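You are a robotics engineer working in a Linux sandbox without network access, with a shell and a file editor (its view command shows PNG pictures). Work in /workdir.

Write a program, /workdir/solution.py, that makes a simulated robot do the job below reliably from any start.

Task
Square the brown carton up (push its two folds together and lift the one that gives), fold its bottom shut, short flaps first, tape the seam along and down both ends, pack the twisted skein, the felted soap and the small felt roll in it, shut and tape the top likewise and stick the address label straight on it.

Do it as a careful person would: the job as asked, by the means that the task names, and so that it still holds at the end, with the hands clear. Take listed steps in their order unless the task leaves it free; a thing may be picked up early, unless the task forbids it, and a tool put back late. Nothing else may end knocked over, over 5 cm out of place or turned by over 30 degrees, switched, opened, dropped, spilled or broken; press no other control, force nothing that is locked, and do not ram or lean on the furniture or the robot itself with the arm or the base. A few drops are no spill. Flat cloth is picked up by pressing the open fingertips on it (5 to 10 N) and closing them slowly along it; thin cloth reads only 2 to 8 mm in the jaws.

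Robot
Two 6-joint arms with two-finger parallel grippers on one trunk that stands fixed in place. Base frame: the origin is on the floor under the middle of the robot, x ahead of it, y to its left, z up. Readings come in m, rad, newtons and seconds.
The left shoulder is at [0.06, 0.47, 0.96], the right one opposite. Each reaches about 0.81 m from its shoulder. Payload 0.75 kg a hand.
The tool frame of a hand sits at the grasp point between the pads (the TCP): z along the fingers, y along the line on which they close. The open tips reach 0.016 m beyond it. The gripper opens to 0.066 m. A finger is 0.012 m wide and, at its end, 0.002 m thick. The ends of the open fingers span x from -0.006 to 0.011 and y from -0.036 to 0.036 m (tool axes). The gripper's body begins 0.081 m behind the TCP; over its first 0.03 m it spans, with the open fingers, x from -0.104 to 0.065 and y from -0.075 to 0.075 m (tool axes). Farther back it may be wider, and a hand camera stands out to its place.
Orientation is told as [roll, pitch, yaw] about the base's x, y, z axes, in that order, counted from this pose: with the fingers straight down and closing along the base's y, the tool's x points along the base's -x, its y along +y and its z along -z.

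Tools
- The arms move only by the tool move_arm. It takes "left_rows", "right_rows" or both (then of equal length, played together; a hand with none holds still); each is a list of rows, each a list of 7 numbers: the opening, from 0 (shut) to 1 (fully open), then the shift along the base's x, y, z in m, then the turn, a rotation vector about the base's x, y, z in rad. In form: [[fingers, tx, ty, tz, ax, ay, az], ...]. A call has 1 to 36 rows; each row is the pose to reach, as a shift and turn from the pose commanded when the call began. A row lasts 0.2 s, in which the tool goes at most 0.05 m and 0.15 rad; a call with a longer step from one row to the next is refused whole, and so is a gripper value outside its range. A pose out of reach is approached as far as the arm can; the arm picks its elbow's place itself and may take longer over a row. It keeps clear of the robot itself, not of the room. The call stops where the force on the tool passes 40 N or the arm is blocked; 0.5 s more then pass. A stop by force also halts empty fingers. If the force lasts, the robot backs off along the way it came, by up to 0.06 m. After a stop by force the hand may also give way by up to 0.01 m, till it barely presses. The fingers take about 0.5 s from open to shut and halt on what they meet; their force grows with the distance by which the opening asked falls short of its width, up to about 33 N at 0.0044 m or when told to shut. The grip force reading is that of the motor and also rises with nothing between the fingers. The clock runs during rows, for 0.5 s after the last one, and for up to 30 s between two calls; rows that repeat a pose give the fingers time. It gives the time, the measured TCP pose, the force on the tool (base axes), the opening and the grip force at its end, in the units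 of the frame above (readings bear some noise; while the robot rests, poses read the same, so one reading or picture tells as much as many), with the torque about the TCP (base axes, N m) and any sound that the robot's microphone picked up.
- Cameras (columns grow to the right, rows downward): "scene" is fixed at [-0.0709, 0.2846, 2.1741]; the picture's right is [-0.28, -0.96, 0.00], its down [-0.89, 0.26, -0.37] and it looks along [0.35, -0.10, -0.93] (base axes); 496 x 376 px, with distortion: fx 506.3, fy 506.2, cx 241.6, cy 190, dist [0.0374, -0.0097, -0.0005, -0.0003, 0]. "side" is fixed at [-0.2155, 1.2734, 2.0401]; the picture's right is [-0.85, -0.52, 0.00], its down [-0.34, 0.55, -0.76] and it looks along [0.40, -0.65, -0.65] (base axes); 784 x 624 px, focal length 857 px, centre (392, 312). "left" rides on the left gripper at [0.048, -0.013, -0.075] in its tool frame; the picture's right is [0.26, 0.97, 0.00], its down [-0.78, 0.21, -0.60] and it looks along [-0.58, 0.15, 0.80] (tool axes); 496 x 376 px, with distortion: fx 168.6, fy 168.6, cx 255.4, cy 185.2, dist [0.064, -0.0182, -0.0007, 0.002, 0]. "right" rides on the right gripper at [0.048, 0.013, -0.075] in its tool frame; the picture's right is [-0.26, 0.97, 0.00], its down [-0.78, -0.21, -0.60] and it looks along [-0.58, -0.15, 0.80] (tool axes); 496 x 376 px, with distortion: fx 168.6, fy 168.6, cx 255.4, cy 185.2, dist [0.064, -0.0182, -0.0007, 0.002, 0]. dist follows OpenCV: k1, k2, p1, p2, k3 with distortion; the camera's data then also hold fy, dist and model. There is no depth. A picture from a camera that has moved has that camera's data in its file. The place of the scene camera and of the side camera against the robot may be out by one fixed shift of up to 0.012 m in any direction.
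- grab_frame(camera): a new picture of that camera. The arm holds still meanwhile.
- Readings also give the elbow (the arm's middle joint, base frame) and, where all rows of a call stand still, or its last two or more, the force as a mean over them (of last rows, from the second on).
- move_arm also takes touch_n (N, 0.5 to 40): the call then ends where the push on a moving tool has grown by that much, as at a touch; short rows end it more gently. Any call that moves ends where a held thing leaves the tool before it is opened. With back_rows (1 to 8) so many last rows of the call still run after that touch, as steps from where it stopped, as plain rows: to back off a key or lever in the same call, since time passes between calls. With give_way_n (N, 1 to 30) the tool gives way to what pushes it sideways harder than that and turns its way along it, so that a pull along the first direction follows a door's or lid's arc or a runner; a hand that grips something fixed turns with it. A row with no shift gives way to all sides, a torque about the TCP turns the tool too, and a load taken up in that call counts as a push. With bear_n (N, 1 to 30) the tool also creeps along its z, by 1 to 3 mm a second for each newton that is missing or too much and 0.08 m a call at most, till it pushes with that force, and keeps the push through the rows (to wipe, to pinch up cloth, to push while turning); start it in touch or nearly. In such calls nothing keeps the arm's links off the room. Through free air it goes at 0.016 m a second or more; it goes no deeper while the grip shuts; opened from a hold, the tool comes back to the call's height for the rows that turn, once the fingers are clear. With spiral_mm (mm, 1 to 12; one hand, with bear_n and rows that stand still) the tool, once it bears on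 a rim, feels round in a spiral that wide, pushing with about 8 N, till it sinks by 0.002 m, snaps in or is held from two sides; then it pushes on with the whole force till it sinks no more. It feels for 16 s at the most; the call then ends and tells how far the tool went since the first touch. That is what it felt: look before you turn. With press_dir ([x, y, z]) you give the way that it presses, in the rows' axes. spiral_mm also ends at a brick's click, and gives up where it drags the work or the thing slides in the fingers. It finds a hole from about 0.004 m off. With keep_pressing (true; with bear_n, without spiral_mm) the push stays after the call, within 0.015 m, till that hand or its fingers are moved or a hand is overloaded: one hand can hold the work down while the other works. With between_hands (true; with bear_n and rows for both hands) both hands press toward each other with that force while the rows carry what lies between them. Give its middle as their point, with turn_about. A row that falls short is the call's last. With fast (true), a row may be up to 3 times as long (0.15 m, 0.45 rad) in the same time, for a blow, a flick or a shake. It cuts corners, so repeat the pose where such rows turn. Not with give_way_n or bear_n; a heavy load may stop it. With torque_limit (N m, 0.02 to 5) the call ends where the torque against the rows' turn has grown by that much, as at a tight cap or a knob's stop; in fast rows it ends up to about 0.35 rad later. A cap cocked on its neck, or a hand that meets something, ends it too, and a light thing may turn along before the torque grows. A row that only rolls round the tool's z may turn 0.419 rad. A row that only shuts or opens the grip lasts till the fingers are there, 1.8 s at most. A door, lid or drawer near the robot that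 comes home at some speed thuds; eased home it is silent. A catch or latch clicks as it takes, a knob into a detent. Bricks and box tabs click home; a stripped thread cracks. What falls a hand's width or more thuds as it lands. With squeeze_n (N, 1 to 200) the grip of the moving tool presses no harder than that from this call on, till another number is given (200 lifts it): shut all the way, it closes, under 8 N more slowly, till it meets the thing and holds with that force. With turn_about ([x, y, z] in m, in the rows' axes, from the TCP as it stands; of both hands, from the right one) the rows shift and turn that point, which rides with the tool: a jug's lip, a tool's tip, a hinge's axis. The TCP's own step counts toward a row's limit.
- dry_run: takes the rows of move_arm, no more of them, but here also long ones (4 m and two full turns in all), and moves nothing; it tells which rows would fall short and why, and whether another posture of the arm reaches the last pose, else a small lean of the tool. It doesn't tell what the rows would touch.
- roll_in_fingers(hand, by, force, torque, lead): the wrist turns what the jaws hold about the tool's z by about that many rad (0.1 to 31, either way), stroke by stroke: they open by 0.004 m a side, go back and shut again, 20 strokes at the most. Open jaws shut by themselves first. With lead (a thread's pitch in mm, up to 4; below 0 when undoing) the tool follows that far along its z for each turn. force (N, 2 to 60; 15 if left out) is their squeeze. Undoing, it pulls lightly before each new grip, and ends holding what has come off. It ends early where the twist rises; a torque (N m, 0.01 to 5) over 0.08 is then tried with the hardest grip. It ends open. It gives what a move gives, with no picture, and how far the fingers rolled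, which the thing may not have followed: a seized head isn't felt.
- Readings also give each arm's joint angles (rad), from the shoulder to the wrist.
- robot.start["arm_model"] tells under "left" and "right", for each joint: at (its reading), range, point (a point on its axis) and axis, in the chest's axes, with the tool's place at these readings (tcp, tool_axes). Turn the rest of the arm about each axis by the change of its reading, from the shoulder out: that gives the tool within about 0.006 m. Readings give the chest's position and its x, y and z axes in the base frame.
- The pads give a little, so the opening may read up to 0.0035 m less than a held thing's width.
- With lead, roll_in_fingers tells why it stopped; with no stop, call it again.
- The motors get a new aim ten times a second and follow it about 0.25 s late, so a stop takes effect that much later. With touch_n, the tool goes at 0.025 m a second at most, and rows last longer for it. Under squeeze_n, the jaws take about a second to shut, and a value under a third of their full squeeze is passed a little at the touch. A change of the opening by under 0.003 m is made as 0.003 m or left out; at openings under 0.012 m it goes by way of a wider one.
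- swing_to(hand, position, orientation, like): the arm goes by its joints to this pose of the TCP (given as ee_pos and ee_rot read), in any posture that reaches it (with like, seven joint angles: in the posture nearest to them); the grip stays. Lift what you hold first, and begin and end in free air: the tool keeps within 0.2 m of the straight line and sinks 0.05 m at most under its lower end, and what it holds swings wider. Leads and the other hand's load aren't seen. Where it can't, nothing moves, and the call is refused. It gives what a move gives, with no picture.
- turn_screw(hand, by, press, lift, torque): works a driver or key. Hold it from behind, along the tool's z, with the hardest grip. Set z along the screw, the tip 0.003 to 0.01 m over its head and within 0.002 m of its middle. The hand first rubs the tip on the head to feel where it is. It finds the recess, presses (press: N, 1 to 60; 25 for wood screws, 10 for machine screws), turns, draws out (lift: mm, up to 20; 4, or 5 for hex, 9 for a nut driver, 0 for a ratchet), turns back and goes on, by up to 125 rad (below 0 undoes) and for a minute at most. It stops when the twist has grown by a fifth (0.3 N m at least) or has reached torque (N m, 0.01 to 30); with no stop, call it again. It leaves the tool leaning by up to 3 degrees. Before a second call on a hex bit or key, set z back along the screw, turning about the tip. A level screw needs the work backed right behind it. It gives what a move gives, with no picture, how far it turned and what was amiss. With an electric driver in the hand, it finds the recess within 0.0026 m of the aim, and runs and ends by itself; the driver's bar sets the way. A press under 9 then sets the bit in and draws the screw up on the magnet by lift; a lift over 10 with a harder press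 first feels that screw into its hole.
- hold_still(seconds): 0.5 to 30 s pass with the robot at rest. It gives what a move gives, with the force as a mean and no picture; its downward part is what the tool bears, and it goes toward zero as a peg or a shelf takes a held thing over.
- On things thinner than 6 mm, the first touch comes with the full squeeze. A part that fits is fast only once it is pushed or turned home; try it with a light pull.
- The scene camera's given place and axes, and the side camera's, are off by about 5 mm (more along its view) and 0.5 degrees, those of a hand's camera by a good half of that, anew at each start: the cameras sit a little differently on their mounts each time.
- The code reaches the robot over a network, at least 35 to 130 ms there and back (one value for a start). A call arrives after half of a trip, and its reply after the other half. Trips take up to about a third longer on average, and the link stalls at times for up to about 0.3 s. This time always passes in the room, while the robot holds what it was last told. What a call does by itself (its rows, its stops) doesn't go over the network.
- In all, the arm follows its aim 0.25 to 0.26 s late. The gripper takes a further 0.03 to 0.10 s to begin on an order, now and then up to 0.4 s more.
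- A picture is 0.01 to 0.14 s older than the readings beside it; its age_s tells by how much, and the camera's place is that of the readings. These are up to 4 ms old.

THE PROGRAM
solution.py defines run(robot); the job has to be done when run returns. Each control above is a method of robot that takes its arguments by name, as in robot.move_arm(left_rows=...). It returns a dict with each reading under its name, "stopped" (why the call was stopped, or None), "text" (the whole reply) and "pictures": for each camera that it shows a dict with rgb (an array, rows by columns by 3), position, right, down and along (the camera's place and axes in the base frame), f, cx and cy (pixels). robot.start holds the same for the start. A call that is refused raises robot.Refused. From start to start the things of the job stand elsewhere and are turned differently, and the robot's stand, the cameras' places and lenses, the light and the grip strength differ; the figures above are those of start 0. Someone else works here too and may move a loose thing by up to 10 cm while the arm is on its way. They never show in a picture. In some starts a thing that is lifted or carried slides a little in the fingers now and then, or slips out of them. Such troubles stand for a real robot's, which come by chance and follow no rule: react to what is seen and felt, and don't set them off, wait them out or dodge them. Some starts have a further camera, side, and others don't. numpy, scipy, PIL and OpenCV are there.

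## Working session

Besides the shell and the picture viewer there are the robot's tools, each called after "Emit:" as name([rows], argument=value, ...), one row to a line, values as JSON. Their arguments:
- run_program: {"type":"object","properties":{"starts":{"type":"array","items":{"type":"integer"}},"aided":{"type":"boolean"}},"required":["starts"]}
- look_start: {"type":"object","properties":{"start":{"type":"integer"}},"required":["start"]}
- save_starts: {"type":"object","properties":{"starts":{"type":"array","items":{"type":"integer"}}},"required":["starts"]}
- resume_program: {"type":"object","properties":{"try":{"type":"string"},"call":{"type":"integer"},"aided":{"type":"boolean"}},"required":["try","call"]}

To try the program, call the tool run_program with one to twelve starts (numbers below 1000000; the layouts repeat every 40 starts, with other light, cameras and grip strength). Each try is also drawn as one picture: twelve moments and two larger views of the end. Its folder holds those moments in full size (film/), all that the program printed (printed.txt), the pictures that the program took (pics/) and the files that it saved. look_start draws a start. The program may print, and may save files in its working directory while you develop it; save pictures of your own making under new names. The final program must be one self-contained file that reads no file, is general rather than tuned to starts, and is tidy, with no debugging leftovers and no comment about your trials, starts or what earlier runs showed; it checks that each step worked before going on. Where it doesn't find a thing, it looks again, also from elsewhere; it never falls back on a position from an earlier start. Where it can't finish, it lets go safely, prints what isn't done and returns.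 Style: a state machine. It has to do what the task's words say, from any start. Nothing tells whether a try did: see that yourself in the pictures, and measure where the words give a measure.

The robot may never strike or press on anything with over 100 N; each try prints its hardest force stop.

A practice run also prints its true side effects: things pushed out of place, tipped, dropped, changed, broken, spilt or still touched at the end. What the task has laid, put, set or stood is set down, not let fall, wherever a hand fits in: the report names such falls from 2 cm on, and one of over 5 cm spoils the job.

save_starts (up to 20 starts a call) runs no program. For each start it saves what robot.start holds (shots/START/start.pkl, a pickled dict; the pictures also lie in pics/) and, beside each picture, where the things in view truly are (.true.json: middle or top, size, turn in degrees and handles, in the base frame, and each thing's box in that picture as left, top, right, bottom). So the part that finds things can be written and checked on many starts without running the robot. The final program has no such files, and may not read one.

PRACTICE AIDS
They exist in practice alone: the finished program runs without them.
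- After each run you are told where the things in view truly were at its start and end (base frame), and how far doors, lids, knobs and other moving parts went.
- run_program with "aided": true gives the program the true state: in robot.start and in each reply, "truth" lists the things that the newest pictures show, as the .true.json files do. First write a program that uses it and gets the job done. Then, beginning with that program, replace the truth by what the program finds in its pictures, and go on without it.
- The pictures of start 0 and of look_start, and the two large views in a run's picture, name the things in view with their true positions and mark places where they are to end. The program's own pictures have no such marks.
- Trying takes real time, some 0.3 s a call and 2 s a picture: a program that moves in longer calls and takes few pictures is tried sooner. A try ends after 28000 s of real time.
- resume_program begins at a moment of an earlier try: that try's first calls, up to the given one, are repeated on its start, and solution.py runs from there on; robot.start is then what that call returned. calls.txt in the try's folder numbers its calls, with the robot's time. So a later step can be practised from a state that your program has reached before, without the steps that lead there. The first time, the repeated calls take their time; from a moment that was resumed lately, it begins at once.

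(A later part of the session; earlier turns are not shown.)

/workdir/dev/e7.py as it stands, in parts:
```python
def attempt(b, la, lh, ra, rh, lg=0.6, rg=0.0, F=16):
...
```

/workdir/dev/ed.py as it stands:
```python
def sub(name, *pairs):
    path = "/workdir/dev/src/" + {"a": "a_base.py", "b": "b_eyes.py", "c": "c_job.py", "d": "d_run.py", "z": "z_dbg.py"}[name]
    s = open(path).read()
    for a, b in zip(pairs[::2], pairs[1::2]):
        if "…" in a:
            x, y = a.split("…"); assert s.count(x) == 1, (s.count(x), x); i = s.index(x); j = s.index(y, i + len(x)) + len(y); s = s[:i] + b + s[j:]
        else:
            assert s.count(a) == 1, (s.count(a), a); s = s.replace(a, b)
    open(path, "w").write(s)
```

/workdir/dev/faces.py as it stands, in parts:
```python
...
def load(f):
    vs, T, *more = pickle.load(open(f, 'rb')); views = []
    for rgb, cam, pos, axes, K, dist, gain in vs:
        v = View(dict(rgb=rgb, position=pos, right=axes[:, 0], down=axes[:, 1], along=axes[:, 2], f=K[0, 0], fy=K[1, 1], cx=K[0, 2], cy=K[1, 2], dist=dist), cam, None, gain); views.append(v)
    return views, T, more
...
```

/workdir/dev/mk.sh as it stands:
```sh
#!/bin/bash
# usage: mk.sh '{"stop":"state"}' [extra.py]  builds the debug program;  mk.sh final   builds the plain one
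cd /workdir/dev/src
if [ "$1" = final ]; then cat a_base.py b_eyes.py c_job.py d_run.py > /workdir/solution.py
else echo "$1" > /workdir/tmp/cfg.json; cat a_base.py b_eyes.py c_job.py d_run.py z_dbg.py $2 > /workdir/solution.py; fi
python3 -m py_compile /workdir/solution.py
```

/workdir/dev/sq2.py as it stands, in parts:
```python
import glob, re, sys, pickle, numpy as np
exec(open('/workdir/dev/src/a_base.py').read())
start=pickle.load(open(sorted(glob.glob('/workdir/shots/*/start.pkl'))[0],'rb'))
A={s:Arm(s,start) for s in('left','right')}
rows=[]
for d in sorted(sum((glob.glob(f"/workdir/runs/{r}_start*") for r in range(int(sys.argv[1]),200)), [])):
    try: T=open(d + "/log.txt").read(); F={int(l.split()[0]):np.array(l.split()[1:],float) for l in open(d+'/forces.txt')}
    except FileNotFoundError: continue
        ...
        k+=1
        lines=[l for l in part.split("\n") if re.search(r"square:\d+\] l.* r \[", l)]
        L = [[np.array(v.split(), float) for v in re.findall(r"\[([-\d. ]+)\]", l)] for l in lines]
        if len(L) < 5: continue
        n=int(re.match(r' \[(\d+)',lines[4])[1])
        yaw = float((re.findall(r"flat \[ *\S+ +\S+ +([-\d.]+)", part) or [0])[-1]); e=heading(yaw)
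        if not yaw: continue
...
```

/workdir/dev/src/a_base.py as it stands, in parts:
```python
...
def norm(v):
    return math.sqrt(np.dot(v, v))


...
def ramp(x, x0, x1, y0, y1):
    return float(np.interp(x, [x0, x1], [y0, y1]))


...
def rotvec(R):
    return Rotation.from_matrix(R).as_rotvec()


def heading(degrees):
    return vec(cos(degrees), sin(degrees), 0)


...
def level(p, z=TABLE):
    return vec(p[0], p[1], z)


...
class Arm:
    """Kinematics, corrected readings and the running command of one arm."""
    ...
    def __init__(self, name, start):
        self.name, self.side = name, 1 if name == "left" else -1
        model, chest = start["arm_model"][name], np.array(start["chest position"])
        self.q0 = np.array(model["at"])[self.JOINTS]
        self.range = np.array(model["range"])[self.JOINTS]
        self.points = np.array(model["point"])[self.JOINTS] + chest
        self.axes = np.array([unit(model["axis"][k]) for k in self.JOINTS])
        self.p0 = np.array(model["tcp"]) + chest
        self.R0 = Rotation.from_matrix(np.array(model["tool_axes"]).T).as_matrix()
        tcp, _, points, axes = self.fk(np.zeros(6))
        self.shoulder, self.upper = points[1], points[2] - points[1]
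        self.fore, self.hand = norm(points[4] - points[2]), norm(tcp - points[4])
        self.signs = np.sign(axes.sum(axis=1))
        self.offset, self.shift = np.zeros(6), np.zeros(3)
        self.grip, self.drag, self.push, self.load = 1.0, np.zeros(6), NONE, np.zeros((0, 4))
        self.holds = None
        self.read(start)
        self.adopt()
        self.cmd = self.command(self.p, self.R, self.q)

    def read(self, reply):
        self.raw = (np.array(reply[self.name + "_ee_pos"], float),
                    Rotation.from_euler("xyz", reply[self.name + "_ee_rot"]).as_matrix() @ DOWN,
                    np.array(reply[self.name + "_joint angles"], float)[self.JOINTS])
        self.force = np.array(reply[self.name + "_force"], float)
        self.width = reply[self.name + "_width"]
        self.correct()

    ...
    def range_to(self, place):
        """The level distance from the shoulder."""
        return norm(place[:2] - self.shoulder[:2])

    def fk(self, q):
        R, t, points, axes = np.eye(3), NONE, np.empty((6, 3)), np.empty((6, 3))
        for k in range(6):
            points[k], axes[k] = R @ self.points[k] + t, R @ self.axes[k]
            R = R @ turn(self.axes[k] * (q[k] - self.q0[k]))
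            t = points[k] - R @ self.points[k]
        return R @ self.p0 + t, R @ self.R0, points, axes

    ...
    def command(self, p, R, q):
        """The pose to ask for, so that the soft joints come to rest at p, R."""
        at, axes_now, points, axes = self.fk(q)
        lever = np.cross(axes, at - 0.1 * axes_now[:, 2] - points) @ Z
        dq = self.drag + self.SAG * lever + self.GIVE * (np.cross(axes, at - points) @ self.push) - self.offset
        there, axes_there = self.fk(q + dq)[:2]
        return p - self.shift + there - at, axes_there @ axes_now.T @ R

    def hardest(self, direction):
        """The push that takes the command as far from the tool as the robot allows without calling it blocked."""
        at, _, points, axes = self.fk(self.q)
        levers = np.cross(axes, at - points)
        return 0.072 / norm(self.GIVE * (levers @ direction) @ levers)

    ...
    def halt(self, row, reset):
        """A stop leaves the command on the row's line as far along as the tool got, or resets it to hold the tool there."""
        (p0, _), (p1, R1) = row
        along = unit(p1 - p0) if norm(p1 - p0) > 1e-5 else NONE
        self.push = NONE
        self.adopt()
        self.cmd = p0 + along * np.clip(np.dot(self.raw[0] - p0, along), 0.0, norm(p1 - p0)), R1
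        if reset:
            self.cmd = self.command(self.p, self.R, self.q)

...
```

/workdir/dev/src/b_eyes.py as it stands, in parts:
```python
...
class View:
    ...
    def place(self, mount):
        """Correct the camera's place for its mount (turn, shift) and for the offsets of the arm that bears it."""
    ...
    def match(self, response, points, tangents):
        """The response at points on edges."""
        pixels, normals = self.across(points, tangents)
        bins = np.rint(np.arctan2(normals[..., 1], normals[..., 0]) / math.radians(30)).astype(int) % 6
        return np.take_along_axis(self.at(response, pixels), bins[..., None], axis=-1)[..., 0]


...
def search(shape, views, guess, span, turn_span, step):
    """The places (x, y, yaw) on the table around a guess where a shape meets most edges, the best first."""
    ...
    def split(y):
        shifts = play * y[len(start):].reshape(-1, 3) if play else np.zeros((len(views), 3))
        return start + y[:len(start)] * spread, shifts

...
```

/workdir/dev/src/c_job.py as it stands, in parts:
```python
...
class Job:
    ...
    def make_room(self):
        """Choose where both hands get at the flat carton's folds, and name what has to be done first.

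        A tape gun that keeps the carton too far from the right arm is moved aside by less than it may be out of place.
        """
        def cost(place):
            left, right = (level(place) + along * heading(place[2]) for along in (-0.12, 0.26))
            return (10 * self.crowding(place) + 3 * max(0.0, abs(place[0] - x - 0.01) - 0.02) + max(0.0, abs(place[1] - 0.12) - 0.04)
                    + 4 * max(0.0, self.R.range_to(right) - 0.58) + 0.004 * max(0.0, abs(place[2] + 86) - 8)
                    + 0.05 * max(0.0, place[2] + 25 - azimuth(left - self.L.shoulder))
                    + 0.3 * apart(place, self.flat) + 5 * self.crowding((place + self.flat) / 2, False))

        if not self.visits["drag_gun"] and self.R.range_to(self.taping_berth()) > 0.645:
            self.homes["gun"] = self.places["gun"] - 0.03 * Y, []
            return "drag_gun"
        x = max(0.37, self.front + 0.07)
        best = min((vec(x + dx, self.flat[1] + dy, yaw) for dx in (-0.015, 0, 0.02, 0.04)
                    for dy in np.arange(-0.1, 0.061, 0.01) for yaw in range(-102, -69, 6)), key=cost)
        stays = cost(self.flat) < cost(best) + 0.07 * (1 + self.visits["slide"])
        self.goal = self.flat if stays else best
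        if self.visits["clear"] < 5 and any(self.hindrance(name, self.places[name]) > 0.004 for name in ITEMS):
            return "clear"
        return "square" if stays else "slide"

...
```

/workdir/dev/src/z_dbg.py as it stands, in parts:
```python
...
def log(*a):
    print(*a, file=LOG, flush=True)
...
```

```bash
cd /workdir && cat > dev/sq3.py <<'EOF'
import glob, re, sys, pickle, numpy as np
exec(open('/workdir/dev/src/a_base.py').read())
start=pickle.load(open(sorted(glob.glob('/workdir/shots/*/start.pkl'))[0],'rb'))
A={s:Arm(s,start) for s in('left','right')}
rows=[]
for d in sorted(sum((glob.glob(f"/workdir/runs/{r}_start*") for r in range(int(sys.argv[1]),200)), [])):
    try: T=open(d + "/log.txt").read(); F={int(l.split()[0]):np.array(l.split()[1:],float) for l in open(d+'/forces.txt')}
    except FileNotFoundError: continue
    k=0
    for part in T.split("== ")[1:]:
        if not part.startswith("square"): continue
        k+=1
        lines=[l for l in part.split("\n") if re.search(r"square:\d+\] l.* r \[", l)]
        L = [[np.array(v.split(), float) for v in re.findall(r"\[([-\d. ]+)\]", l)] for l in lines]
        if len(L) < 5: continue
        n=int(re.match(r' \[(\d+)',lines[4])[1])
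        yaw = float((re.findall(r"flat \[ *\S+ +\S+ +([-\d.]+)", part) or [0])[-1]); e=heading(yaw)
        if not yaw: continue
        A['left'].q=F[n][:7][Arm.JOINTS]; A['right'].q=F[n][13:20][Arm.JOINTS]
        force=min(19*ramp(k,1,4,1,1.4),A['left'].hardest(e),A['right'].hardest(e))
        a=A['right']; at,Rn,points,axes=a.fk(a.q)
        dq=a.GIVE*(np.cross(axes,at-points)@(-force*e))
        p2,R2=a.fk(a.q+dq)[:2]
        sp = lambda i: np.linalg.norm(L[i][0] - L[i][3]) * 1000
        res='BLOCK' if 'blocked' in part else 'ok' if 4<sp(4)-sp(5)<30 else 'SLIP'
        rows.append((res,d.split("/")[-1].replace("start", ""),k,round(yaw),round(force,1),round(norm(p2-at)*1000,1),round(norm(rotvec(R2@Rn.T)),3),np.round(dq,3),round(a.range_to(at),3)))
rows.sort(key=lambda r:-abs(r[7][0]))
for r in rows[:32]: print(*r)
EOF
python3 dev/sq3.py 125; grep -l "blocked" runs/*/log.txt | wc -l; grep -h -A2 "STOP.*blocked" runs/*/log.txt | grep -o "[a-z_]*:[0-9]*\]" | sed 's/:.*//' | sort | uniq -c
```

```text
BLOCK 169_167 8 -77 23.0 72.6 0.12 [ 0.139 -0.007 -0.016  0.037 -0.007 -0.   ] 0.482
BLOCK 169_167 6 -75 22.0 72.5 0.119 [ 0.138 -0.007 -0.014  0.037 -0.006 -0.   ] 0.487
BLOCK 169_167 7 -76 22.5 72.5 0.119 [ 0.138 -0.007 -0.015  0.037 -0.006 -0.   ] 0.484
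BLOCK 169_167 2 -72 21.0 72.3 0.117 [ 0.137 -0.005 -0.01   0.037 -0.003 -0.   ] 0.488
BLOCK 169_167 3 -73 21.0 72.4 0.117 [ 0.136 -0.005 -0.011  0.037 -0.004 -0.   ] 0.492
BLOCK 169_167 4 -74 21.2 72.4 0.117 [ 0.136 -0.006 -0.012  0.037 -0.005 -0.   ] 0.492
BLOCK 169_167 5 -74 21.4 72.4 0.118 [ 0.136 -0.006 -0.013  0.037 -0.005 -0.   ] 0.492
ok 137_40 3 -85 22.8 72.7 0.118 [ 0.13  -0.01  -0.022  0.034 -0.013 -0.   ] 0.511
ok 140_80 2 -84 21.5 72.5 0.116 [ 0.129 -0.009 -0.019  0.034 -0.011 -0.   ] 0.516
ok 144_95 2 -79 21.5 63.7 0.109 [ 0.129 -0.006 -0.013  0.034 -0.003 -0.   ] 0.458
ok 150_127 1 -71 19.0 69.9 0.111 [ 0.128 -0.004 -0.009  0.035 -0.003 -0.   ] 0.505
SLIP 169_167 1 -71 19.0 70.4 0.112 [ 0.128 -0.004 -0.009  0.035 -0.004 -0.   ] 0.507
SLIP 137_40 2 -84 21.5 71.1 0.114 [ 0.127 -0.009 -0.019  0.033 -0.011 -0.   ] 0.513
ok 140_87 1 -71 19.0 69.2 0.11 [ 0.127 -0.005 -0.009  0.035 -0.004 -0.   ] 0.504
ok 150_125 2 -76 19.6 72.4 0.112 [ 0.127 -0.007 -0.014  0.036 -0.008 -0.   ] 0.524
ok 140_85 1 -72 18.0 72.3 0.11 [ 0.123 -0.006 -0.011  0.035 -0.006 -0.   ] 0.539
ok 146_119 1 -77 19.0 67.1 0.107 [ 0.123 -0.005 -0.011  0.034 -0.005 -0.   ] 0.503
SLIP 150_125 1 -76 19.0 72.4 0.111 [ 0.123 -0.007 -0.014  0.035 -0.009 -0.   ] 0.537
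ok 153_136 2 -79 21.5 60.1 0.103 [ 0.123 -0.006 -0.014  0.034 -0.004 -0.   ] 0.45
BLOCK 138_93 5 -76 17.8 72.3 0.11 [ 0.122 -0.006 -0.011  0.034 -0.007 -0.   ] 0.545
BLOCK 138_93 6 -77 17.9 72.3 0.11 [ 0.122 -0.006 -0.012  0.034 -0.008 -0.   ] 0.545
BLOCK 138_93 7 -77 18.1 72.4 0.11 [ 0.122 -0.006 -0.012  0.034 -0.008 -0.   ] 0.543
BLOCK 138_93 3 -75 17.4 72.3 0.109 [ 0.121 -0.006 -0.011  0.034 -0.007 -0.   ] 0.549
BLOCK 138_93 4 -76 17.6 72.3 0.11 [ 0.121 -0.006 -0.011  0.034 -0.007 -0.   ] 0.549
ok 158_165 1 -77 19.0 70.6 0.109 [ 0.121 -0.007 -0.014  0.035 -0.009 -0.   ] 0.533
ok 169_175 1 -78 19.0 62.8 0.104 [ 0.121 -0.005 -0.01   0.032 -0.003 -0.   ] 0.482
ok 129_23 1 -77 16.8 72.2 0.109 [ 0.12  -0.004 -0.008  0.033 -0.004 -0.   ] 0.555
ok 143_79 1 -78 19.0 65.0 0.104 [ 0.12  -0.006 -0.012  0.033 -0.005 -0.   ] 0.498
ok 144_103 1 -77 16.7 72.2 0.109 [ 0.12  -0.004 -0.008  0.033 -0.004 -0.   ] 0.556
ok 153_135 1 -78 19.0 62.0 0.103 [ 0.12  -0.005 -0.01   0.032 -0.003 -0.   ] 0.478
ok 169_171 2 -86 21.5 70.7 0.112 [ 0.12  -0.011 -0.022  0.033 -0.015 -0.   ] 0.532
ok 132_25 1 -82 19.0 69.9 0.108 [ 0.119 -0.008 -0.016  0.032 -0.01  -0.   ] 0.541
8
      1 fold_left
      1 fold_long
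      1 roll_tape
     25 square
```

```bash
cd /workdir && grep -n "hardest" dev/src/*.py && python3 - <<'EOF'
exec(open('/workdir/dev/ed.py').read())
sub("a", "        self.holds = None\n        self.read(start)", "        self.holds, self.leeway = None, 0.071\n        self.read(start)",
    "return 0.072 / norm(", "return self.leeway / norm(",
    "        if reset:\n            self.cmd = self.command(self.p, self.R, self.q)", "        if reset:\n            self.cmd, self.leeway = self.command(self.p, self.R, self.q), 0.94 * self.leeway")
sub("c", """        A tape gun that keeps the carton too far from the right arm is moved aside by less than it may be out of place.
        \"\"\"
        def cost(place):
            left, right = (level(place) + along * heading(place[2]) for along in (-0.12, 0.26))
""", """        The right arm pushes hardest on a carton that lies straight across, which counts for more with each attempt.
        A tape gun that keeps the carton too far from the right arm is moved aside by less than it may be out of place.
        \"\"\"
        def cost(place):
            left, right = (level(place) + along * heading(place[2]) for along in (-0.12, 0.26))
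            askew = (1 + self.visits["square"]) * abs(place[2] + 86) - 8
""", "0.004 * max(0.0, abs(place[2] + 86) - 8)", "0.004 * max(0.0, askew)")
EOF
dev/mk.sh '{"max":8,"lines":2,"stop":"stand_up"}'
```

```text
dev/src/a_base.py:248:    def hardest(self, direction):
dev/src/c_job.py:417:                force = min(effort * np.interp(angle, [0, 10, 30, 60, 90], [19, 17, 10, 7, 6]), L.hardest(e), R.hardest(e))
```

Emit:
resume_program(try="169_start167", call=51, aided=true)

```text
start 167: the program ran to its end; ended at 92 s after 12 calls; force stops 0; side effects: order back is still touched; order left is still touched; picture: runs/170_start167/film.png
truly, at the start (base frame, m): brown carton middle [0.365, 0.09, 0.742], turned -71.0 degrees; twisted skein middle [0.337, 0.307, 0.758], turned -175.0 degrees; brown carton inside top [0.323, 0.076, 0.813], turned -71.0 degrees; felted soap middle [0.495, 0.262, 0.756], turned 169.0 degrees; small felt roll middle [0.389, 0.438, 0.759], turned -119.0 degrees; address label middle [0.535, -0.46, 0.815], turned -86.0 degrees; brown carton back bottom flap middle [0.329, -0.07, 0.751], turned to 0.0 degrees (shut 90.0, open 0.0); brown carton back wall middle [0.411, -0.042, 0.751], turned to 178.0 degrees (shut 90.0, open 0.0); leaflet middle [0.634, 0.27, 0.887], turned -90.0 degrees; brown carton back top flap middle [0.492, -0.013, 0.751], turned to 0.0 degrees (shut 90.0, open 0.0); brown carton front bottom flap middle [0.283, 0.062, 0.742], turned to 0.0 degrees (shut 90.0, open 0.0); brown carton left bottom flap middle [0.276, 0.097, 0.748], turned to 0.0 degrees (shut 90.0, open 0.0); brown carton left wall middle [0.354, 0.124, 0.748], turned to 2.0 degrees (shut 90.0, open 0.0); brown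 carton front top flap middle [0.447, 0.119, 0.742], turned to 0.0 degrees (shut 90.0, open 0.0); brown carton left top flap middle [0.431, 0.151, 0.748], turned to 0.0 degrees (shut 90.0, open 0.0); teal tape gun middle [0.422, -0.276, 0.769], turned -4.0 degrees
truly, at the end (base frame, m): brown carton middle [0.369, 0.081, 0.742], turned -72.0 degrees; twisted skein middle [0.337, 0.307, 0.758], turned -175.0 degrees; brown carton inside top [0.327, 0.067, 0.813], turned -72.0 degrees; felted soap middle [0.495, 0.262, 0.756], turned 169.0 degrees; small felt roll middle [0.389, 0.438, 0.759], turned -119.0 degrees; address label middle [0.535, -0.46, 0.815], turned -86.0 degrees; brown carton left wall middle [0.358, 0.114, 0.748], turned to 2.0 degrees (shut 90.0, open 0.0); brown carton right wall middle [0.424, -0.086, 0.744], turned to 2.0 degrees (shut 90.0, open 0.0); brown carton right bottom flap middle [0.345, -0.111, 0.744], turned to 0.0 degrees (shut 90.0, open 0.0); brown carton left bottom flap middle [0.28, 0.088, 0.748], turned to 0.0 degrees (shut 90.0, open 0.0); brown carton left top flap middle [0.436, 0.14, 0.748], turned to 0.0 degrees (shut 90.0, open 0.0); brown carton back wall middle [0.413, -0.052, 0.751], turned to 178.0 degrees (shut 90.0, open 0.0); teal tape gun middle [0.422, -0.276, 0.769], turned -4.0 degrees; brown carton right top flap middle [0.502, -0.06, 0.744], turned to -0.0 degrees (shut 90.0, open 0.0); brown carton back bottom flap middle [0.331, -0.079, 0.751], turned to 0.0 degrees (shut 90.0, open 0.0); brown carton front bottom flap middle [0.287, 0.054, 0.742], turned to 0.1 degrees (shut 90.0, open 0.0)
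truly, parts that move: brown carton back bottom flap turns from 90 (shut) to 0 (open) degrees: 0 at the start, 0 to 0 on the way, 0 at the end; brown carton back wall turns from 90 (shut) to 0 (open) degrees: 178 at the start, 178 to 178 on the way, 178 at the end; brown carton back top flap turns from 90 (shut) to 0 (open) degrees: 0 at the start, 0 to 0 on the way, 0 at the end; brown carton front bottom flap turns from 90 (shut) to 0 (open) degrees: 0 at the start, 0 to 0.1 on the way, 0.1 at the end; brown carton left bottom flap turns from 90 (shut) to 0 (open) degrees: 0 at the start, 0 to 0 on the way, 0 at the end; brown carton left wall turns from 90 (shut) to 0 (open) degrees: 2 at the start, 2 to 2 on the way, 2 at the end; brown carton front top flap turns from 90 (shut) to 0 (open) degrees: 0 at the start, 0 to 0 on the way, -0 at the end; brown carton left top flap turns from 90 (shut) to 0 (open) degrees: 0 at the start, 0 to 0 on the way, 0 at the end
resumed 169_start167/state051.key square 0.002
  File "solution.py", line 252, in hardest
    return self.leeway / norm(self.GIVE * (levers @ direction) @ levers)
           ^^^^^^^^^^^
AttributeError: 'Arm' object has no attribute 'leeway'

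square@51 -> square
```

```bash
cd /workdir && echo "Arm.leeway = 0.071" > tmp/x.py && dev/mk.sh '{"max":8,"lines":2,"stop":"stand_up"}' tmp/x.py; cat dev/mk.sh; tail -5 solution.py
```

```text
#!/bin/bash
# usage: mk.sh '{"stop":"state"}' [extra.py]  builds the debug program;  mk.sh final   builds the plain one
cd /workdir/dev/src
if [ "$1" = final ]; then cat a_base.py b_eyes.py c_job.py d_run.py > /workdir/solution.py
else echo "$1" > /workdir/tmp/cfg.json; cat a_base.py b_eyes.py c_job.py d_run.py z_dbg.py $2 > /workdir/solution.py; fi
python3 -m py_compile /workdir/solution.py
    return U(io.BytesIO(b)).load()
_roll_tape = Job.roll_tape
def roll_tape(self, *st):
    n = _roll_tape(self, *st); log(f" rips{n} at {(self.roller_at * 1000).round().astype(int)}"); return n
Job.roll_tape = roll_tapecat: tmp/x.py: No such file or directory
```

```bash
cd /workdir && dev/mk.sh '{"max":8,"lines":2,"stop":"stand_up"}' /workdir/tmp/x.py; tail -3 solution.py
```

```text
    n = _roll_tape(self, *st); log(f" rips{n} at {(self.roller_at * 1000).round().astype(int)}"); return n
Job.roll_tape = roll_tape
Arm.leeway = 0.071
```

Emit:
resume_program(try="169_start167", call=47, aided=true)

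```text
start 167: the program ran to its end; ended at 145 s after 38 calls; force stops 0; side effects: none; picture: runs/171_start167/film.png
truly, at the start (base frame, m): brown carton middle [0.365, 0.09, 0.742], turned -71.0 degrees; twisted skein middle [0.337, 0.307, 0.758], turned -175.0 degrees; brown carton inside top [0.323, 0.076, 0.813], turned -71.0 degrees; felted soap middle [0.495, 0.262, 0.756], turned 169.0 degrees; small felt roll middle [0.389, 0.438, 0.759], turned -119.0 degrees; address label middle [0.535, -0.46, 0.815], turned -86.0 degrees; brown carton back bottom flap middle [0.329, -0.07, 0.751], turned to 0.0 degrees (shut 90.0, open 0.0); brown carton back wall middle [0.411, -0.042, 0.751], turned to 178.0 degrees (shut 90.0, open 0.0); leaflet middle [0.634, 0.27, 0.887], turned -90.0 degrees; brown carton back top flap middle [0.492, -0.013, 0.751], turned to 0.0 degrees (shut 90.0, open 0.0); brown carton front bottom flap middle [0.283, 0.062, 0.742], turned to 0.0 degrees (shut 90.0, open 0.0); brown carton left bottom flap middle [0.276, 0.097, 0.748], turned to 0.0 degrees (shut 90.0, open 0.0); brown carton left wall middle [0.354, 0.124, 0.748], turned to 2.0 degrees (shut 90.0, open 0.0); brown carton front top flap middle [0.447, 0.119, 0.742], turned to 0.0 degrees (shut 90.0, open 0.0); brown carton left top flap middle [0.431, 0.151, 0.748], turned to 0.0 degrees (shut 90.0, open 0.0); teal tape gun middle [0.422, -0.276, 0.769], turned -4.0 degrees
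truly, at the end (base frame, m): brown carton middle [0.388, 0.09, 0.742], turned -85.0 degrees; twisted skein middle [0.337, 0.307, 0.758], turned -175.0 degrees; brown carton inside top [0.343, 0.085, 0.813], turned -85.0 degrees; felted soap middle [0.495, 0.262, 0.756], turned 169.0 degrees; small felt roll middle [0.389, 0.438, 0.759], turned -119.0 degrees; address label middle [0.535, -0.46, 0.815], turned -86.0 degrees; brown carton back bottom flap middle [0.303, 0.069, 0.885], turned to 0.0 degrees (shut 90.0, open 0.0); brown carton left bottom flap middle [0.296, 0.182, 0.814], turned to 0.0 degrees (shut 90.0, open 0.0); brown carton back wall middle [0.389, 0.077, 0.885], turned to 95.2 degrees (shut 90.0, open 0.0); brown carton left wall middle [0.378, 0.19, 0.814], turned to 84.8 degrees (shut 90.0, open 0.0); brown carton right bottom flap middle [0.316, -0.031, 0.813], turned to 0.0 degrees (shut 90.0, open 0.0); brown carton right wall middle [0.398, -0.023, 0.813], turned to 84.8 degrees (shut 90.0, open 0.0); brown carton back top flap middle [0.475, 0.086, 0.885], turned to 0.0 degrees (shut 90.0, open 0.0); brown carton left top flap middle [0.46, 0.198, 0.814], turned to 0.0 degrees (shut 90.0, open 0.0); brown carton front bottom flap middle [0.302, 0.082, 0.742], turned to 0.1 degrees (shut 90.0, open 0.0); brown carton right top flap middle [0.481, -0.015, 0.813], turned to -0.0 degrees (shut 90.0, open 0.0)
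truly, parts that move: brown carton back bottom flap turns from 90 (shut) to 0 (open) degrees: 0 at the start, 0 to 0 on the way, 0 at the end; brown carton back wall turns from 90 (shut) to 0 (open) degrees: 178 at the start, 45 to 178 on the way, 95.2 at the end; brown carton back top flap turns from 90 (shut) to 0 (open) degrees: 0 at the start, 0 to 0 on the way, 0 at the end; brown carton front bottom flap turns from 90 (shut) to 0 (open) degrees: 0 at the start, 0 to 0.1 on the way, 0.1 at the end; brown carton left bottom flap turns from 90 (shut) to 0 (open) degrees: 0 at the start, 0 to 0 on the way, 0 at the end; brown carton left wall turns from 90 (shut) to 0 (open) degrees: 2 at the start, 2 to 135 on the way, 84.8 at the end; brown carton front top flap turns from 90 (shut) to 0 (open) degrees: 0 at the start, 0 to 0.1 on the way, 0.1 at the end; brown carton left top flap turns from 90 (shut) to 0 (open) degrees: 0 at the start, 0 to 0 on the way, 0 at the end
resumed 169_start167/state047.key inspect_lying 0.001
inspect_lying@47 make_room@51 slide@51 inspect_lying@58 make_room@62 square@62 inspect_lying@81 stand_up@85 -> stand_up
```

```bash
cd /workdir && dev/mk.sh '{"max":8,"lines":2}'
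```

```text
(no output)
```

Emit:
run_program(starts=[176,177,178,179,180,181,182,183,184,185], aided=true)

```text
start 176: the program ran to its end; ended at 920 s after 562 calls; force stops 0; side effects: none; picture: runs/172_start176/film.png
truly, at the start (base frame, m): brown carton middle [0.415, 0.01, 0.742], turned -90.0 degrees; twisted skein middle [0.344, 0.363, 0.758], turned 5.0 degrees; brown carton inside top [0.37, 0.01, 0.813], turned -90.0 degrees; felted soap middle [0.417, 0.185, 0.756], turned -167.0 degrees; small felt roll middle [0.482, 0.31, 0.759], turned 83.0 degrees; address label middle [0.445, -0.51, 0.815], turned -90.0 degrees; brown carton left bottom flap middle [0.333, 0.045, 0.748], turned to 0.0 degrees (shut 90.0, open 0.0); brown carton back bottom flap middle [0.329, -0.13, 0.751], turned to 0.0 degrees (shut 90.0, open 0.0); brown carton left wall middle [0.415, 0.045, 0.748], turned to 2.0 degrees (shut 90.0, open 0.0); brown carton back wall middle [0.415, -0.13, 0.751], turned to 178.0 degrees (shut 90.0, open 0.0); brown carton front bottom flap middle [0.329, 0.01, 0.742], turned to 0.0 degrees (shut 90.0, open 0.0); brown carton left top flap middle [0.497, 0.045, 0.748], turned to 0.0 degrees (shut 90.0, open 0.0); brown carton back top flap middle [0.501, -0.13, 0.751], turned to 0.0 degrees (shut 90.0, open 0.0); brown carton front top flap middle [0.501, 0.01, 0.742], turned to 0.0 degrees (shut 90.0, open 0.0); leaflet middle [0.634, 0.22, 0.887], turned -90.0 degrees; teal tape gun middle [0.439, -0.344, 0.769], turned 6.0 degrees
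truly, at the end (base frame, m): brown carton middle [0.352, -0.055, 0.792], turned 154.0 degrees; twisted skein middle [0.34, -0.015, 0.766], turned 151.0 degrees; brown carton inside top [0.384, 0.01, 0.748], turned 154.0 degrees; felted soap middle [0.379, 0.048, 0.762], turned -26.0 degrees; small felt roll middle [0.352, 0.019, 0.79], turned 154.0 degrees; address label middle [0.372, -0.008, 0.845], turned -116.0 degrees; brown carton right top flap middle [0.318, 0.044, 0.839], turned to 90.0 degrees (shut 90.0, open 0.0); brown carton front top flap middle [0.368, -0.023, 0.843], turned to 90.3 degrees (shut 90.0, open 0.0); brown carton back top flap middle [0.395, 0.045, 0.843], turned to 90.3 degrees (shut 90.0, open 0.0); brown carton left top flap middle [0.444, -0.022, 0.838], turned to 91.2 degrees (shut 90.0, open 0.0); brown carton back wall middle [0.41, 0.077, 0.792], turned to 92.8 degrees (shut 90.0, open 0.0); brown carton right wall middle [0.286, 0.059, 0.792], turned to 87.2 degrees (shut 90.0, open 0.0); brown carton left wall middle [0.477, -0.036, 0.792], turned to 87.2 degrees (shut 90.0, open 0.0); brown carton front bottom flap middle [0.368, -0.023, 0.742], turned to 90.0 degrees (shut 90.0, open 0.0); brown carton back bottom flap middle [0.395, 0.045, 0.742], turned to 90.0 degrees (shut 90.0, open 0.0); leaflet middle [0.634, 0.22, 0.887], turned -90.0 degrees
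truly, parts that move: brown carton left bottom flap turns from 90 (shut) to 0 (open) degrees: 0 at the start, -2.1 to 104.6 on the way, 89.7 at the end; brown carton back bottom flap turns from 90 (shut) to 0 (open) degrees: 0 at the start, 0 to 90.4 on the way, 90 at the end; brown carton left wall turns from 90 (shut) to 0 (open) degrees: 2 at the start, 2 to 135 on the way, 87.2 at the end; brown carton back wall turns from 90 (shut) to 0 (open) degrees: 178 at the start, 45 to 178 on the way, 92.8 at the end; brown carton front bottom flap turns from 90 (shut) to 0 (open) degrees: 0 at the start, -5.4 to 90.5 on the way, 90 at the end; brown carton left top flap turns from 90 (shut) to 0 (open) degrees: 0 at the start, -2.4 to 160.9 on the way, 91.2 at the end; brown carton back top flap turns from 90 (shut) to 0 (open) degrees: 0 at the start, -35.8 to 90.4 on the way, 90.3 at the end; brown carton front top flap turns from 90 (shut) to 0 (open) degrees: 0 at the start, -37 to 90.4 on the way, 90.3 at the end
survey@0 make_room@31 clear@31 make_room@43 slide@43 inspect_lying@49 make_room@53 clear@53 make_room@65 square@65 inspect_lying@84 stand_up@88 short@102 crease_far@121 near@135 right@158 left@164 take_gun@171 right_gun@179 tape@182 put_gun@219 check_tape@224 tip_over@232 set_upright@246 spread@260 pick@273 stow@287 pick@300 stow@314 pick@327 stow@341 pick@351 gather@357 short@369 crease_far@394 near@408 right@431 left@437 take_gun@444 right_gun@455 tape@458 put_gun@497 check_tape@502 take_label@513 stick_label@527 press_label@549 -> done

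start 177: the program ran to its end; ended at 962 s after 549 calls; force stops 0; side effects: none; picture: runs/172_start177/film.png
truly, at the start (base frame, m): brown carton middle [0.385, 0.048, 0.742], turned -78.0 degrees; twisted skein middle [0.339, 0.263, 0.758], turned -110.0 degrees; brown carton inside top [0.341, 0.039, 0.813], turned -78.0 degrees; felted soap middle [0.451, 0.317, 0.756], turned 96.0 degrees; small felt roll middle [0.52, 0.324, 0.759], turned -91.0 degrees; address label middle [0.587, -0.532, 0.815], turned -105.0 degrees; leaflet middle [0.662, 0.243, 0.887], turned -96.0 degrees; brown carton back bottom flap middle [0.329, -0.106, 0.751], turned to 0.0 degrees (shut 90.0, open 0.0); brown carton back wall middle [0.413, -0.088, 0.751], turned to 178.0 degrees (shut 90.0, open 0.0); brown carton left top flap middle [0.458, 0.1, 0.748], turned to 0.0 degrees (shut 90.0, open 0.0); brown carton front bottom flap middle [0.3, 0.031, 0.742], turned to 0.0 degrees (shut 90.0, open 0.0); brown carton back top flap middle [0.498, -0.071, 0.751], turned to 0.0 degrees (shut 90.0, open 0.0); brown carton left bottom flap middle [0.297, 0.066, 0.748], turned to 0.0 degrees (shut 90.0, open 0.0); brown carton left wall middle [0.378, 0.083, 0.748], turned to 2.0 degrees (shut 90.0, open 0.0); brown carton front top flap middle [0.469, 0.066, 0.742], turned to 0.0 degrees (shut 90.0, open 0.0); bobbin winder plug middle [0.802, 0.26, 0.995], turned 90.0 degrees
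truly, at the end (base frame, m): brown carton middle [0.35, -0.052, 0.792], turned 152.0 degrees; twisted skein middle [0.334, -0.019, 0.766], turned -28.0 degrees; brown carton inside top [0.383, 0.012, 0.748], turned 152.0 degrees; felted soap middle [0.376, 0.056, 0.762], turned 149.0 degrees; small felt roll middle [0.343, 0.02, 0.766], turned -28.0 degrees; address label middle [0.368, -0.005, 0.845], turned -117.0 degrees; brown carton front top flap middle [0.366, -0.02, 0.843], turned to 90.3 degrees (shut 90.0, open 0.0); brown carton right top flap middle [0.317, 0.048, 0.839], turned to 90.0 degrees (shut 90.0, open 0.0); brown carton back top flap middle [0.394, 0.047, 0.843], turned to 90.3 degrees (shut 90.0, open 0.0); brown carton left top flap middle [0.442, -0.021, 0.839], turned to 90.0 degrees (shut 90.0, open 0.0); brown carton right wall middle [0.285, 0.063, 0.792], turned to 87.2 degrees (shut 90.0, open 0.0); brown carton back wall middle [0.41, 0.079, 0.792], turned to 92.8 degrees (shut 90.0, open 0.0); brown carton left wall middle [0.475, -0.036, 0.792], turned to 87.2 degrees (shut 90.0, open 0.0); brown carton front bottom flap middle [0.366, -0.02, 0.742], turned to 90.0 degrees (shut 90.0, open 0.0); brown carton back bottom flap middle [0.394, 0.047, 0.742], turned to 90.0 degrees (shut 90.0, open 0.0); brown carton left bottom flap middle [0.442, -0.021, 0.745], turned to 89.7 degrees (shut 90.0, open 0.0)
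truly, parts that move: brown carton back bottom flap turns from 90 (shut) to 0 (open) degrees: 0 at the start, 0 to 90.4 on the way, 90 at the end; brown carton back wall turns from 90 (shut) to 0 (open) degrees: 178 at the start, 45 to 178 on the way, 92.8 at the end; brown carton left top flap turns from 90 (shut) to 0 (open) degrees: 0 at the start, -1.7 to 164.2 on the way, 90 at the end; brown carton front bottom flap turns from 90 (shut) to 0 (open) degrees: 0 at the start, -4.8 to 90.6 on the way, 90 at the end; brown carton back top flap turns from 90 (shut) to 0 (open) degrees: 0 at the start, -37.5 to 90.3 on the way, 90.3 at the end; brown carton left bottom flap turns from 90 (shut) to 0 (open) degrees: 0 at the start, -2 to 108.1 on the way, 89.7 at the end; brown carton left wall turns from 90 (shut) to 0 (open) degrees: 2 at the start, 2 to 135 on the way, 87.2 at the end; brown carton front top flap turns from 90 (shut) to 0 (open) degrees: 0 at the start, -38.8 to 90.4 on the way, 90.3 at the end
  FIT 222 bot 0.369 0.012 -26 sh-4 q0.71 6,3,-0@90/90 8,3,-0@90/90 7,6,-0@90/90 4,5,-0@90/90
  FIT 235 on  0.364 0.051 1 sh0 q0.86 5,4,1@0/-1 4,-1,-0@3/1 ? 5,-1,1@9/7
survey@0 make_room@31 slide@31 inspect_lying@38 make_room@42 square@42 inspect_lying@61 stand_up@65 short@79 crease_far@98 near@112 right@135 left@141 take_gun@148 right_gun@157 tape@163 put_gun@202 check_tape@208 tip_over@217 set_upright@231 spread@245 pick@258 stow@272 pick@284 stow@298 pick@311 stow@325 pick@337 gather@343 short@355 crease_far@380 near@393 right@416 left@422 take_gun@429 right_gun@438 tape@444 put_gun@483 check_tape@489 take_label@501 stick_label@516 press_label@536 -> done

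start 178: the program ran to its end; ended at 930 s after 548 calls; force stops 0; side effects: none; picture: runs/172_start178/film.png
truly, at the start (base frame, m): twisted skein middle [0.439, 0.539, 0.758], turned -73.0 degrees; brown carton inside top [0.37, 0.21, 0.813], turned -90.0 degrees; felted soap middle [0.31, 0.352, 0.756], turned 169.0 degrees; small felt roll middle [0.531, 0.409, 0.759], turned -85.0 degrees; address label middle [0.445, -0.31, 0.815], turned -90.0 degrees; brown carton back bottom flap middle [0.329, 0.07, 0.751], turned to 0.0 degrees (shut 90.0, open 0.0); brown carton back wall middle [0.415, 0.07, 0.751], turned to 178.0 degrees (shut 90.0, open 0.0); brown carton left bottom flap middle [0.333, 0.245, 0.748], turned to 0.0 degrees (shut 90.0, open 0.0); teal tape gun middle [0.439, -0.144, 0.769], turned 6.0 degrees; brown carton left wall middle [0.415, 0.245, 0.748], turned to 2.0 degrees (shut 90.0, open 0.0); leaflet middle [0.634, 0.42, 0.887], turned -90.0 degrees; brown carton front bottom flap middle [0.329, 0.21, 0.742], turned to 0.0 degrees (shut 90.0, open 0.0); brown carton back top flap middle [0.501, 0.07, 0.751], turned to 0.0 degrees (shut 90.0, open 0.0); brown carton left top flap middle [0.497, 0.245, 0.748], turned to 0.0 degrees (shut 90.0, open 0.0); brown carton front top flap middle [0.501, 0.21, 0.742], turned to 0.0 degrees (shut 90.0, open 0.0)
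truly, at the end (base frame, m): brown carton middle [0.358, -0.009, 0.792], turned 155.0 degrees; twisted skein middle [0.346, 0.026, 0.766], turned -21.0 degrees; brown carton inside top [0.389, 0.055, 0.748], turned 155.0 degrees; felted soap middle [0.383, 0.092, 0.762], turned -28.0 degrees; small felt roll middle [0.357, 0.061, 0.789], turned -23.0 degrees; address label middle [0.375, 0.041, 0.845], turned -116.0 degrees; brown carton front top flap middle [0.374, 0.023, 0.843], turned to 90.2 degrees (shut 90.0, open 0.0); brown carton right top flap middle [0.322, 0.089, 0.839], turned to 89.9 degrees (shut 90.0, open 0.0); brown carton back top flap middle [0.399, 0.091, 0.843], turned to 90.3 degrees (shut 90.0, open 0.0); brown carton left top flap middle [0.45, 0.025, 0.839], turned to 90.0 degrees (shut 90.0, open 0.0); brown carton back wall middle [0.414, 0.123, 0.792], turned to 92.8 degrees (shut 90.0, open 0.0); brown carton right wall middle [0.29, 0.103, 0.792], turned to 87.2 degrees (shut 90.0, open 0.0); teal tape gun middle [0.44, -0.153, 0.769], turned 7.0 degrees; brown carton left wall middle [0.483, 0.011, 0.792], turned to 87.2 degrees (shut 90.0, open 0.0); brown carton front bottom flap middle [0.374, 0.023, 0.742], turned to 90.0 degrees (shut 90.0, open 0.0); brown carton back bottom flap middle [0.399, 0.091, 0.742], turned to 90.0 degrees (shut 90.0, open 0.0)
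truly, parts that move: brown carton back bottom flap turns from 90 (shut) to 0 (open) degrees: 0 at the start, 0 to 90.4 on the way, 90 at the end; brown carton back wall turns from 90 (shut) to 0 (open) degrees: 178 at the start, 45 to 178 on the way, 92.8 at the end; brown carton left bottom flap turns from 90 (shut) to 0 (open) degrees: 0 at the start, -2.3 to 101.5 on the way, 89.7 at the end; brown carton left wall turns from 90 (shut) to 0 (open) degrees: 2 at the start, 2 to 135 on the way, 87.2 at the end; brown carton front bottom flap turns from 90 (shut) to 0 (open) degrees: 0 at the start, -4.1 to 90.6 on the way, 90 at the end; brown carton back top flap turns from 90 (shut) to 0 (open) degrees: 0 at the start, -36.5 to 90.3 on the way, 90.3 at the end; brown carton left top flap turns from 90 (shut) to 0 (open) degrees: 0 at the start, -2.9 to 166.5 on the way, 90 at the end; brown carton front top flap turns from 90 (shut) to 0 (open) degrees: 0 at the start, -36.8 to 90.3 on the way, 90.2 at the end
  REACH travel:554 right short 0.010 to [ 0.3  -0.42  1.02] q [ 0.26 -0.54  2.23 -0.07  1.2   0.28]
  FIT 125 bot 0.373 0.069 -28 sh-0 q0.66 6,6,-8@92/91 10,12,-19@3/0 11,17,-8@60/59 6,11,3@-12/2
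  FIT 129 bot 0.372 0.066 -29 sh-1 q0.75 4,0,-8@93/91 12,8,-19@7/0 11,16,-8@58/59 3,10,3@-16/2
survey@0 make_room@32 slide@32 inspect_lying@38 make_room@42 square@42 inspect_lying@61 stand_up@65 short@79 crease_far@98 near@111 right@138 left@144 take_gun@151 right_gun@159 tape@164 put_gun@201 check_tape@206 tip_over@214 set_upright@228 spread@242 pick@255 stow@269 pick@281 stow@297 pick@311 stow@328 pick@339 gather@345 short@357 crease_far@382 near@395 right@418 left@424 take_gun@431 right_gun@439 tape@445 put_gun@482 check_tape@487 take_label@499 stick_label@514 press_label@535 -> done

start 179: the program ran to its end; ended at 1057 s after 634 calls; force stops 0; side effects: none; picture: runs/172_start179/film.png
truly, at the start (base frame, m): twisted skein middle [0.348, 0.301, 0.758], turned -75.0 degrees; brown carton inside top [0.413, 0.042, 0.813], turned -105.0 degrees; felted soap middle [0.514, 0.214, 0.756], turned -52.0 degrees; small felt roll middle [0.524, 0.399, 0.759], turned 176.0 degrees; address label middle [0.539, -0.529, 0.815], turned -100.0 degrees; brown carton back bottom flap middle [0.337, -0.082, 0.751], turned to 0.0 degrees (shut 90.0, open 0.0); brown carton back wall middle [0.421, -0.104, 0.751], turned to 178.0 degrees (shut 90.0, open 0.0); brown carton left bottom flap middle [0.386, 0.086, 0.748], turned to 0.0 degrees (shut 90.0, open 0.0); brown carton back top flap middle [0.504, -0.126, 0.751], turned to 0.0 degrees (shut 90.0, open 0.0); brown carton front bottom flap middle [0.373, 0.053, 0.742], turned to 0.0 degrees (shut 90.0, open 0.0); brown carton left wall middle [0.465, 0.065, 0.748], turned to 2.0 degrees (shut 90.0, open 0.0); brown carton front top flap middle [0.54, 0.009, 0.742], turned to 0.0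 degrees (shut 90.0, open 0.0); leaflet middle [0.677, 0.23, 0.887], turned -91.0 degrees; teal tape gun middle [0.49, -0.312, 0.769], turned 4.0 degrees; brown carton left top flap middle [0.545, 0.044, 0.748], turned to 0.0 degrees (shut 90.0, open 0.0); bobbin winder plug middle [0.802, 0.26, 0.995], turned 90.0 degrees
truly, at the end (base frame, m): brown carton middle [0.367, -0.055, 0.792], turned 154.0 degrees; twisted skein middle [0.353, -0.025, 0.766], turned -26.0 degrees; brown carton inside top [0.399, 0.009, 0.748], turned 154.0 degrees; felted soap middle [0.395, 0.051, 0.762], turned -30.0 degrees; small felt roll middle [0.357, 0.017, 0.776], turned 153.0 degrees; address label middle [0.539, -0.529, 0.815], turned -100.0 degrees; brown carton front top flap middle [0.38, -0.029, 0.864], turned to 53.2 degrees (shut 90.0, open 0.0); brown carton left top flap middle [0.459, -0.022, 0.839], turned to 90.6 degrees (shut 90.0, open 0.0); brown carton left wall middle [0.492, -0.036, 0.792], turned to 87.2 degrees (shut 90.0, open 0.0); brown carton back top flap middle [0.412, 0.051, 0.865], turned to 53.0 degrees (shut 90.0, open 0.0); brown carton right top flap middle [0.333, 0.044, 0.84], turned to 88.7 degrees (shut 90.0, open 0.0); brown carton left bottom flap middle [0.459, -0.022, 0.745], turned to 89.7 degrees (shut 90.0, open 0.0); brown carton front bottom flap middle [0.383, -0.023, 0.742], turned to 90.0 degrees (shut 90.0, open 0.0); teal tape gun middle [0.481, -0.367, 0.786], turned 8.0 degrees; brown carton back wall middle [0.425, 0.077, 0.792], turned to 92.8 degrees (shut 90.0, open 0.0); brown carton back bottom flap middle [0.409, 0.045, 0.742], turned to 90.0 degrees (shut 90.0, open 0.0)
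truly, parts that move: brown carton back bottom flap turns from 90 (shut) to 0 (open) degrees: 0 at the start, 0 to 90.4 on the way, 90 at the end; brown carton back wall turns from 90 (shut) to 0 (open) degrees: 178 at the start, 45 to 178 on the way, 92.8 at the end; brown carton left bottom flap turns from 90 (shut) to 0 (open) degrees: 0 at the start, -1.4 to 104.4 on the way, 89.7 at the end; brown carton back top flap turns from 90 (shut) to 0 (open) degrees: 0 at the start, -36.1 to 90.3 on the way, 53 at the end; brown carton front bottom flap turns from 90 (shut) to 0 (open) degrees: 0 at the start, -4.8 to 90.6 on the way, 90 at the end; brown carton left wall turns from 90 (shut) to 0 (open) degrees: 2 at the start, 2 to 135 on the way, 87.2 at the end; brown carton front top flap turns from 90 (shut) to 0 (open) degrees: 0 at the start, -39 to 90.4 on the way, 53.2 at the end; brown carton left top flap turns from 90 (shut) to 0 (open) degrees: 0 at the start, -2.1 to 163.1 on the way, 90.6 at the end
  STOP 276 in row 10 (right hand): the held thing left the tool; the commanded pose is now th
put_gun: stopped in row 10 (right hand): the held thing left the tool; the commanded pose is now the measured one
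drag_gun: the gun is not to be seen
  REACH let_go:1618 right short 0.015 to [ 0.421 -0.151  1.036] q [ 0.84  0.73  0.58 -0.31  2.12  2.28]
drag_gun: the gun is not to be seen
  REACH let_go:1618 right short 0.015 to [ 0.421 -0.151  1.036] q [ 0.84  0.73  0.58 -0.31  2.12  2.28]
drag_gun: the gun is not to be seen
drag_gun: the gun is not to be seen
take_gun: the gun is not to be seen
drag_gun: the gun is not to be seen
drag_gun: the gun is not to be seen
drag_gun: the gun is not to be seen
survey@0 make_room@31 clear@31 make_room@45 slide@45 inspect_lying@52 make_room@56 square@56 inspect_lying@72 make_room@76 square@76 inspect_lying@92 make_room@96 square@96 inspect_lying@112 make_room@116 square@116 inspect_lying@135 stand_up@139 short@153 crease_far@172 near@185 right@208 left@214 take_gun@221 right_gun@229 tape@232 put_gun@273 recover@276 drag_gun@279 recover@291 drag_gun@295 recover@306 drag_gun@310 recover@321 drag_gun@325 recover@336 inspect@342 check_tape@346 tip_over@354 set_upright@368 spread@382 pick@395 stow@411 pick@423 stow@440 pick@453 stow@468 pick@479 gather@485 short@497 crease_far@522 near@535 right@558 left@564 take_gun@571 recover@583 drag_gun@589 recover@600 drag_gun@606 recover@617 drag_gun@623 recover@634 -> recover

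start 180: the program ran to its end; ended at 936 s after 534 calls; force stops 0; side effects: none; picture: runs/172_start180/film.png
truly, at the start (base frame, m): brown carton middle [0.403, 0.141, 0.742], turned -80.0 degrees; twisted skein middle [0.425, 0.315, 0.758], turned 170.0 degrees; brown carton inside top [0.359, 0.134, 0.813], turned -80.0 degrees; felted soap middle [0.439, 0.415, 0.756], turned 77.0 degrees; small felt roll middle [0.551, 0.405, 0.759], turned -90.0 degrees; address label middle [0.406, -0.417, 0.815], turned -109.0 degrees; brown carton back bottom flap middle [0.341, -0.011, 0.751], turned to 0.0 degrees (shut 90.0, open 0.0); brown carton front bottom flap middle [0.318, 0.127, 0.742], turned to 0.0 degrees (shut 90.0, open 0.0); brown carton back wall middle [0.426, 0.003, 0.751], turned to 178.0 degrees (shut 90.0, open 0.0); brown carton left bottom flap middle [0.316, 0.162, 0.748], turned to 0.0 degrees (shut 90.0, open 0.0); brown carton left wall middle [0.397, 0.176, 0.748], turned to 2.0 degrees (shut 90.0, open 0.0); brown carton back top flap middle [0.511, 0.018, 0.751], turned to 0.0 degrees (shut 90.0, open 0.0); brown carton front top flap middle [0.488, 0.156, 0.742], turned to 0.0 degrees (shut 90.0, open 0.0); brown carton left top flap middle [0.478, 0.19, 0.748], turned to 0.0 degrees (shut 90.0, open 0.0); leaflet middle [0.661, 0.308, 0.887], turned -86.0 degrees; teal tape gun middle [0.504, -0.255, 0.769], turned -3.0 degrees
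truly, at the end (base frame, m): brown carton middle [0.356, -0.049, 0.792], turned 153.0 degrees; twisted skein middle [0.341, -0.013, 0.766], turned 154.0 degrees; brown carton inside top [0.388, 0.016, 0.748], turned 153.0 degrees; address label middle [0.372, 0.002, 0.845], turned -118.0 degrees; brown carton front top flap middle [0.372, -0.017, 0.843], turned to 90.3 degrees (shut 90.0, open 0.0); brown carton right top flap middle [0.322, 0.05, 0.839], turned to 90.0 degrees (shut 90.0, open 0.0); brown carton back top flap middle [0.398, 0.051, 0.843], turned to 90.3 degrees (shut 90.0, open 0.0); brown carton left top flap middle [0.448, -0.016, 0.838], turned to 92.1 degrees (shut 90.0, open 0.0); brown carton back wall middle [0.414, 0.083, 0.792], turned to 92.8 degrees (shut 90.0, open 0.0); brown carton right wall middle [0.289, 0.065, 0.792], turned to 87.2 degrees (shut 90.0, open 0.0); brown carton left wall middle [0.481, -0.031, 0.792], turned to 87.2 degrees (shut 90.0, open 0.0); brown carton front bottom flap middle [0.372, -0.017, 0.742], turned to 90.0 degrees (shut 90.0, open 0.0); brown carton back bottom flap middle [0.398, 0.051, 0.742], turned to 90.0 degrees (shut 90.0, open 0.0); brown carton left bottom flap middle [0.448, -0.016, 0.745], turned to 89.7 degrees (shut 90.0, open 0.0); teal tape gun middle [0.504, -0.264, 0.769], turned 0.0 degrees; leaflet middle [0.666, 0.309, 0.887], turned -87.0 degrees
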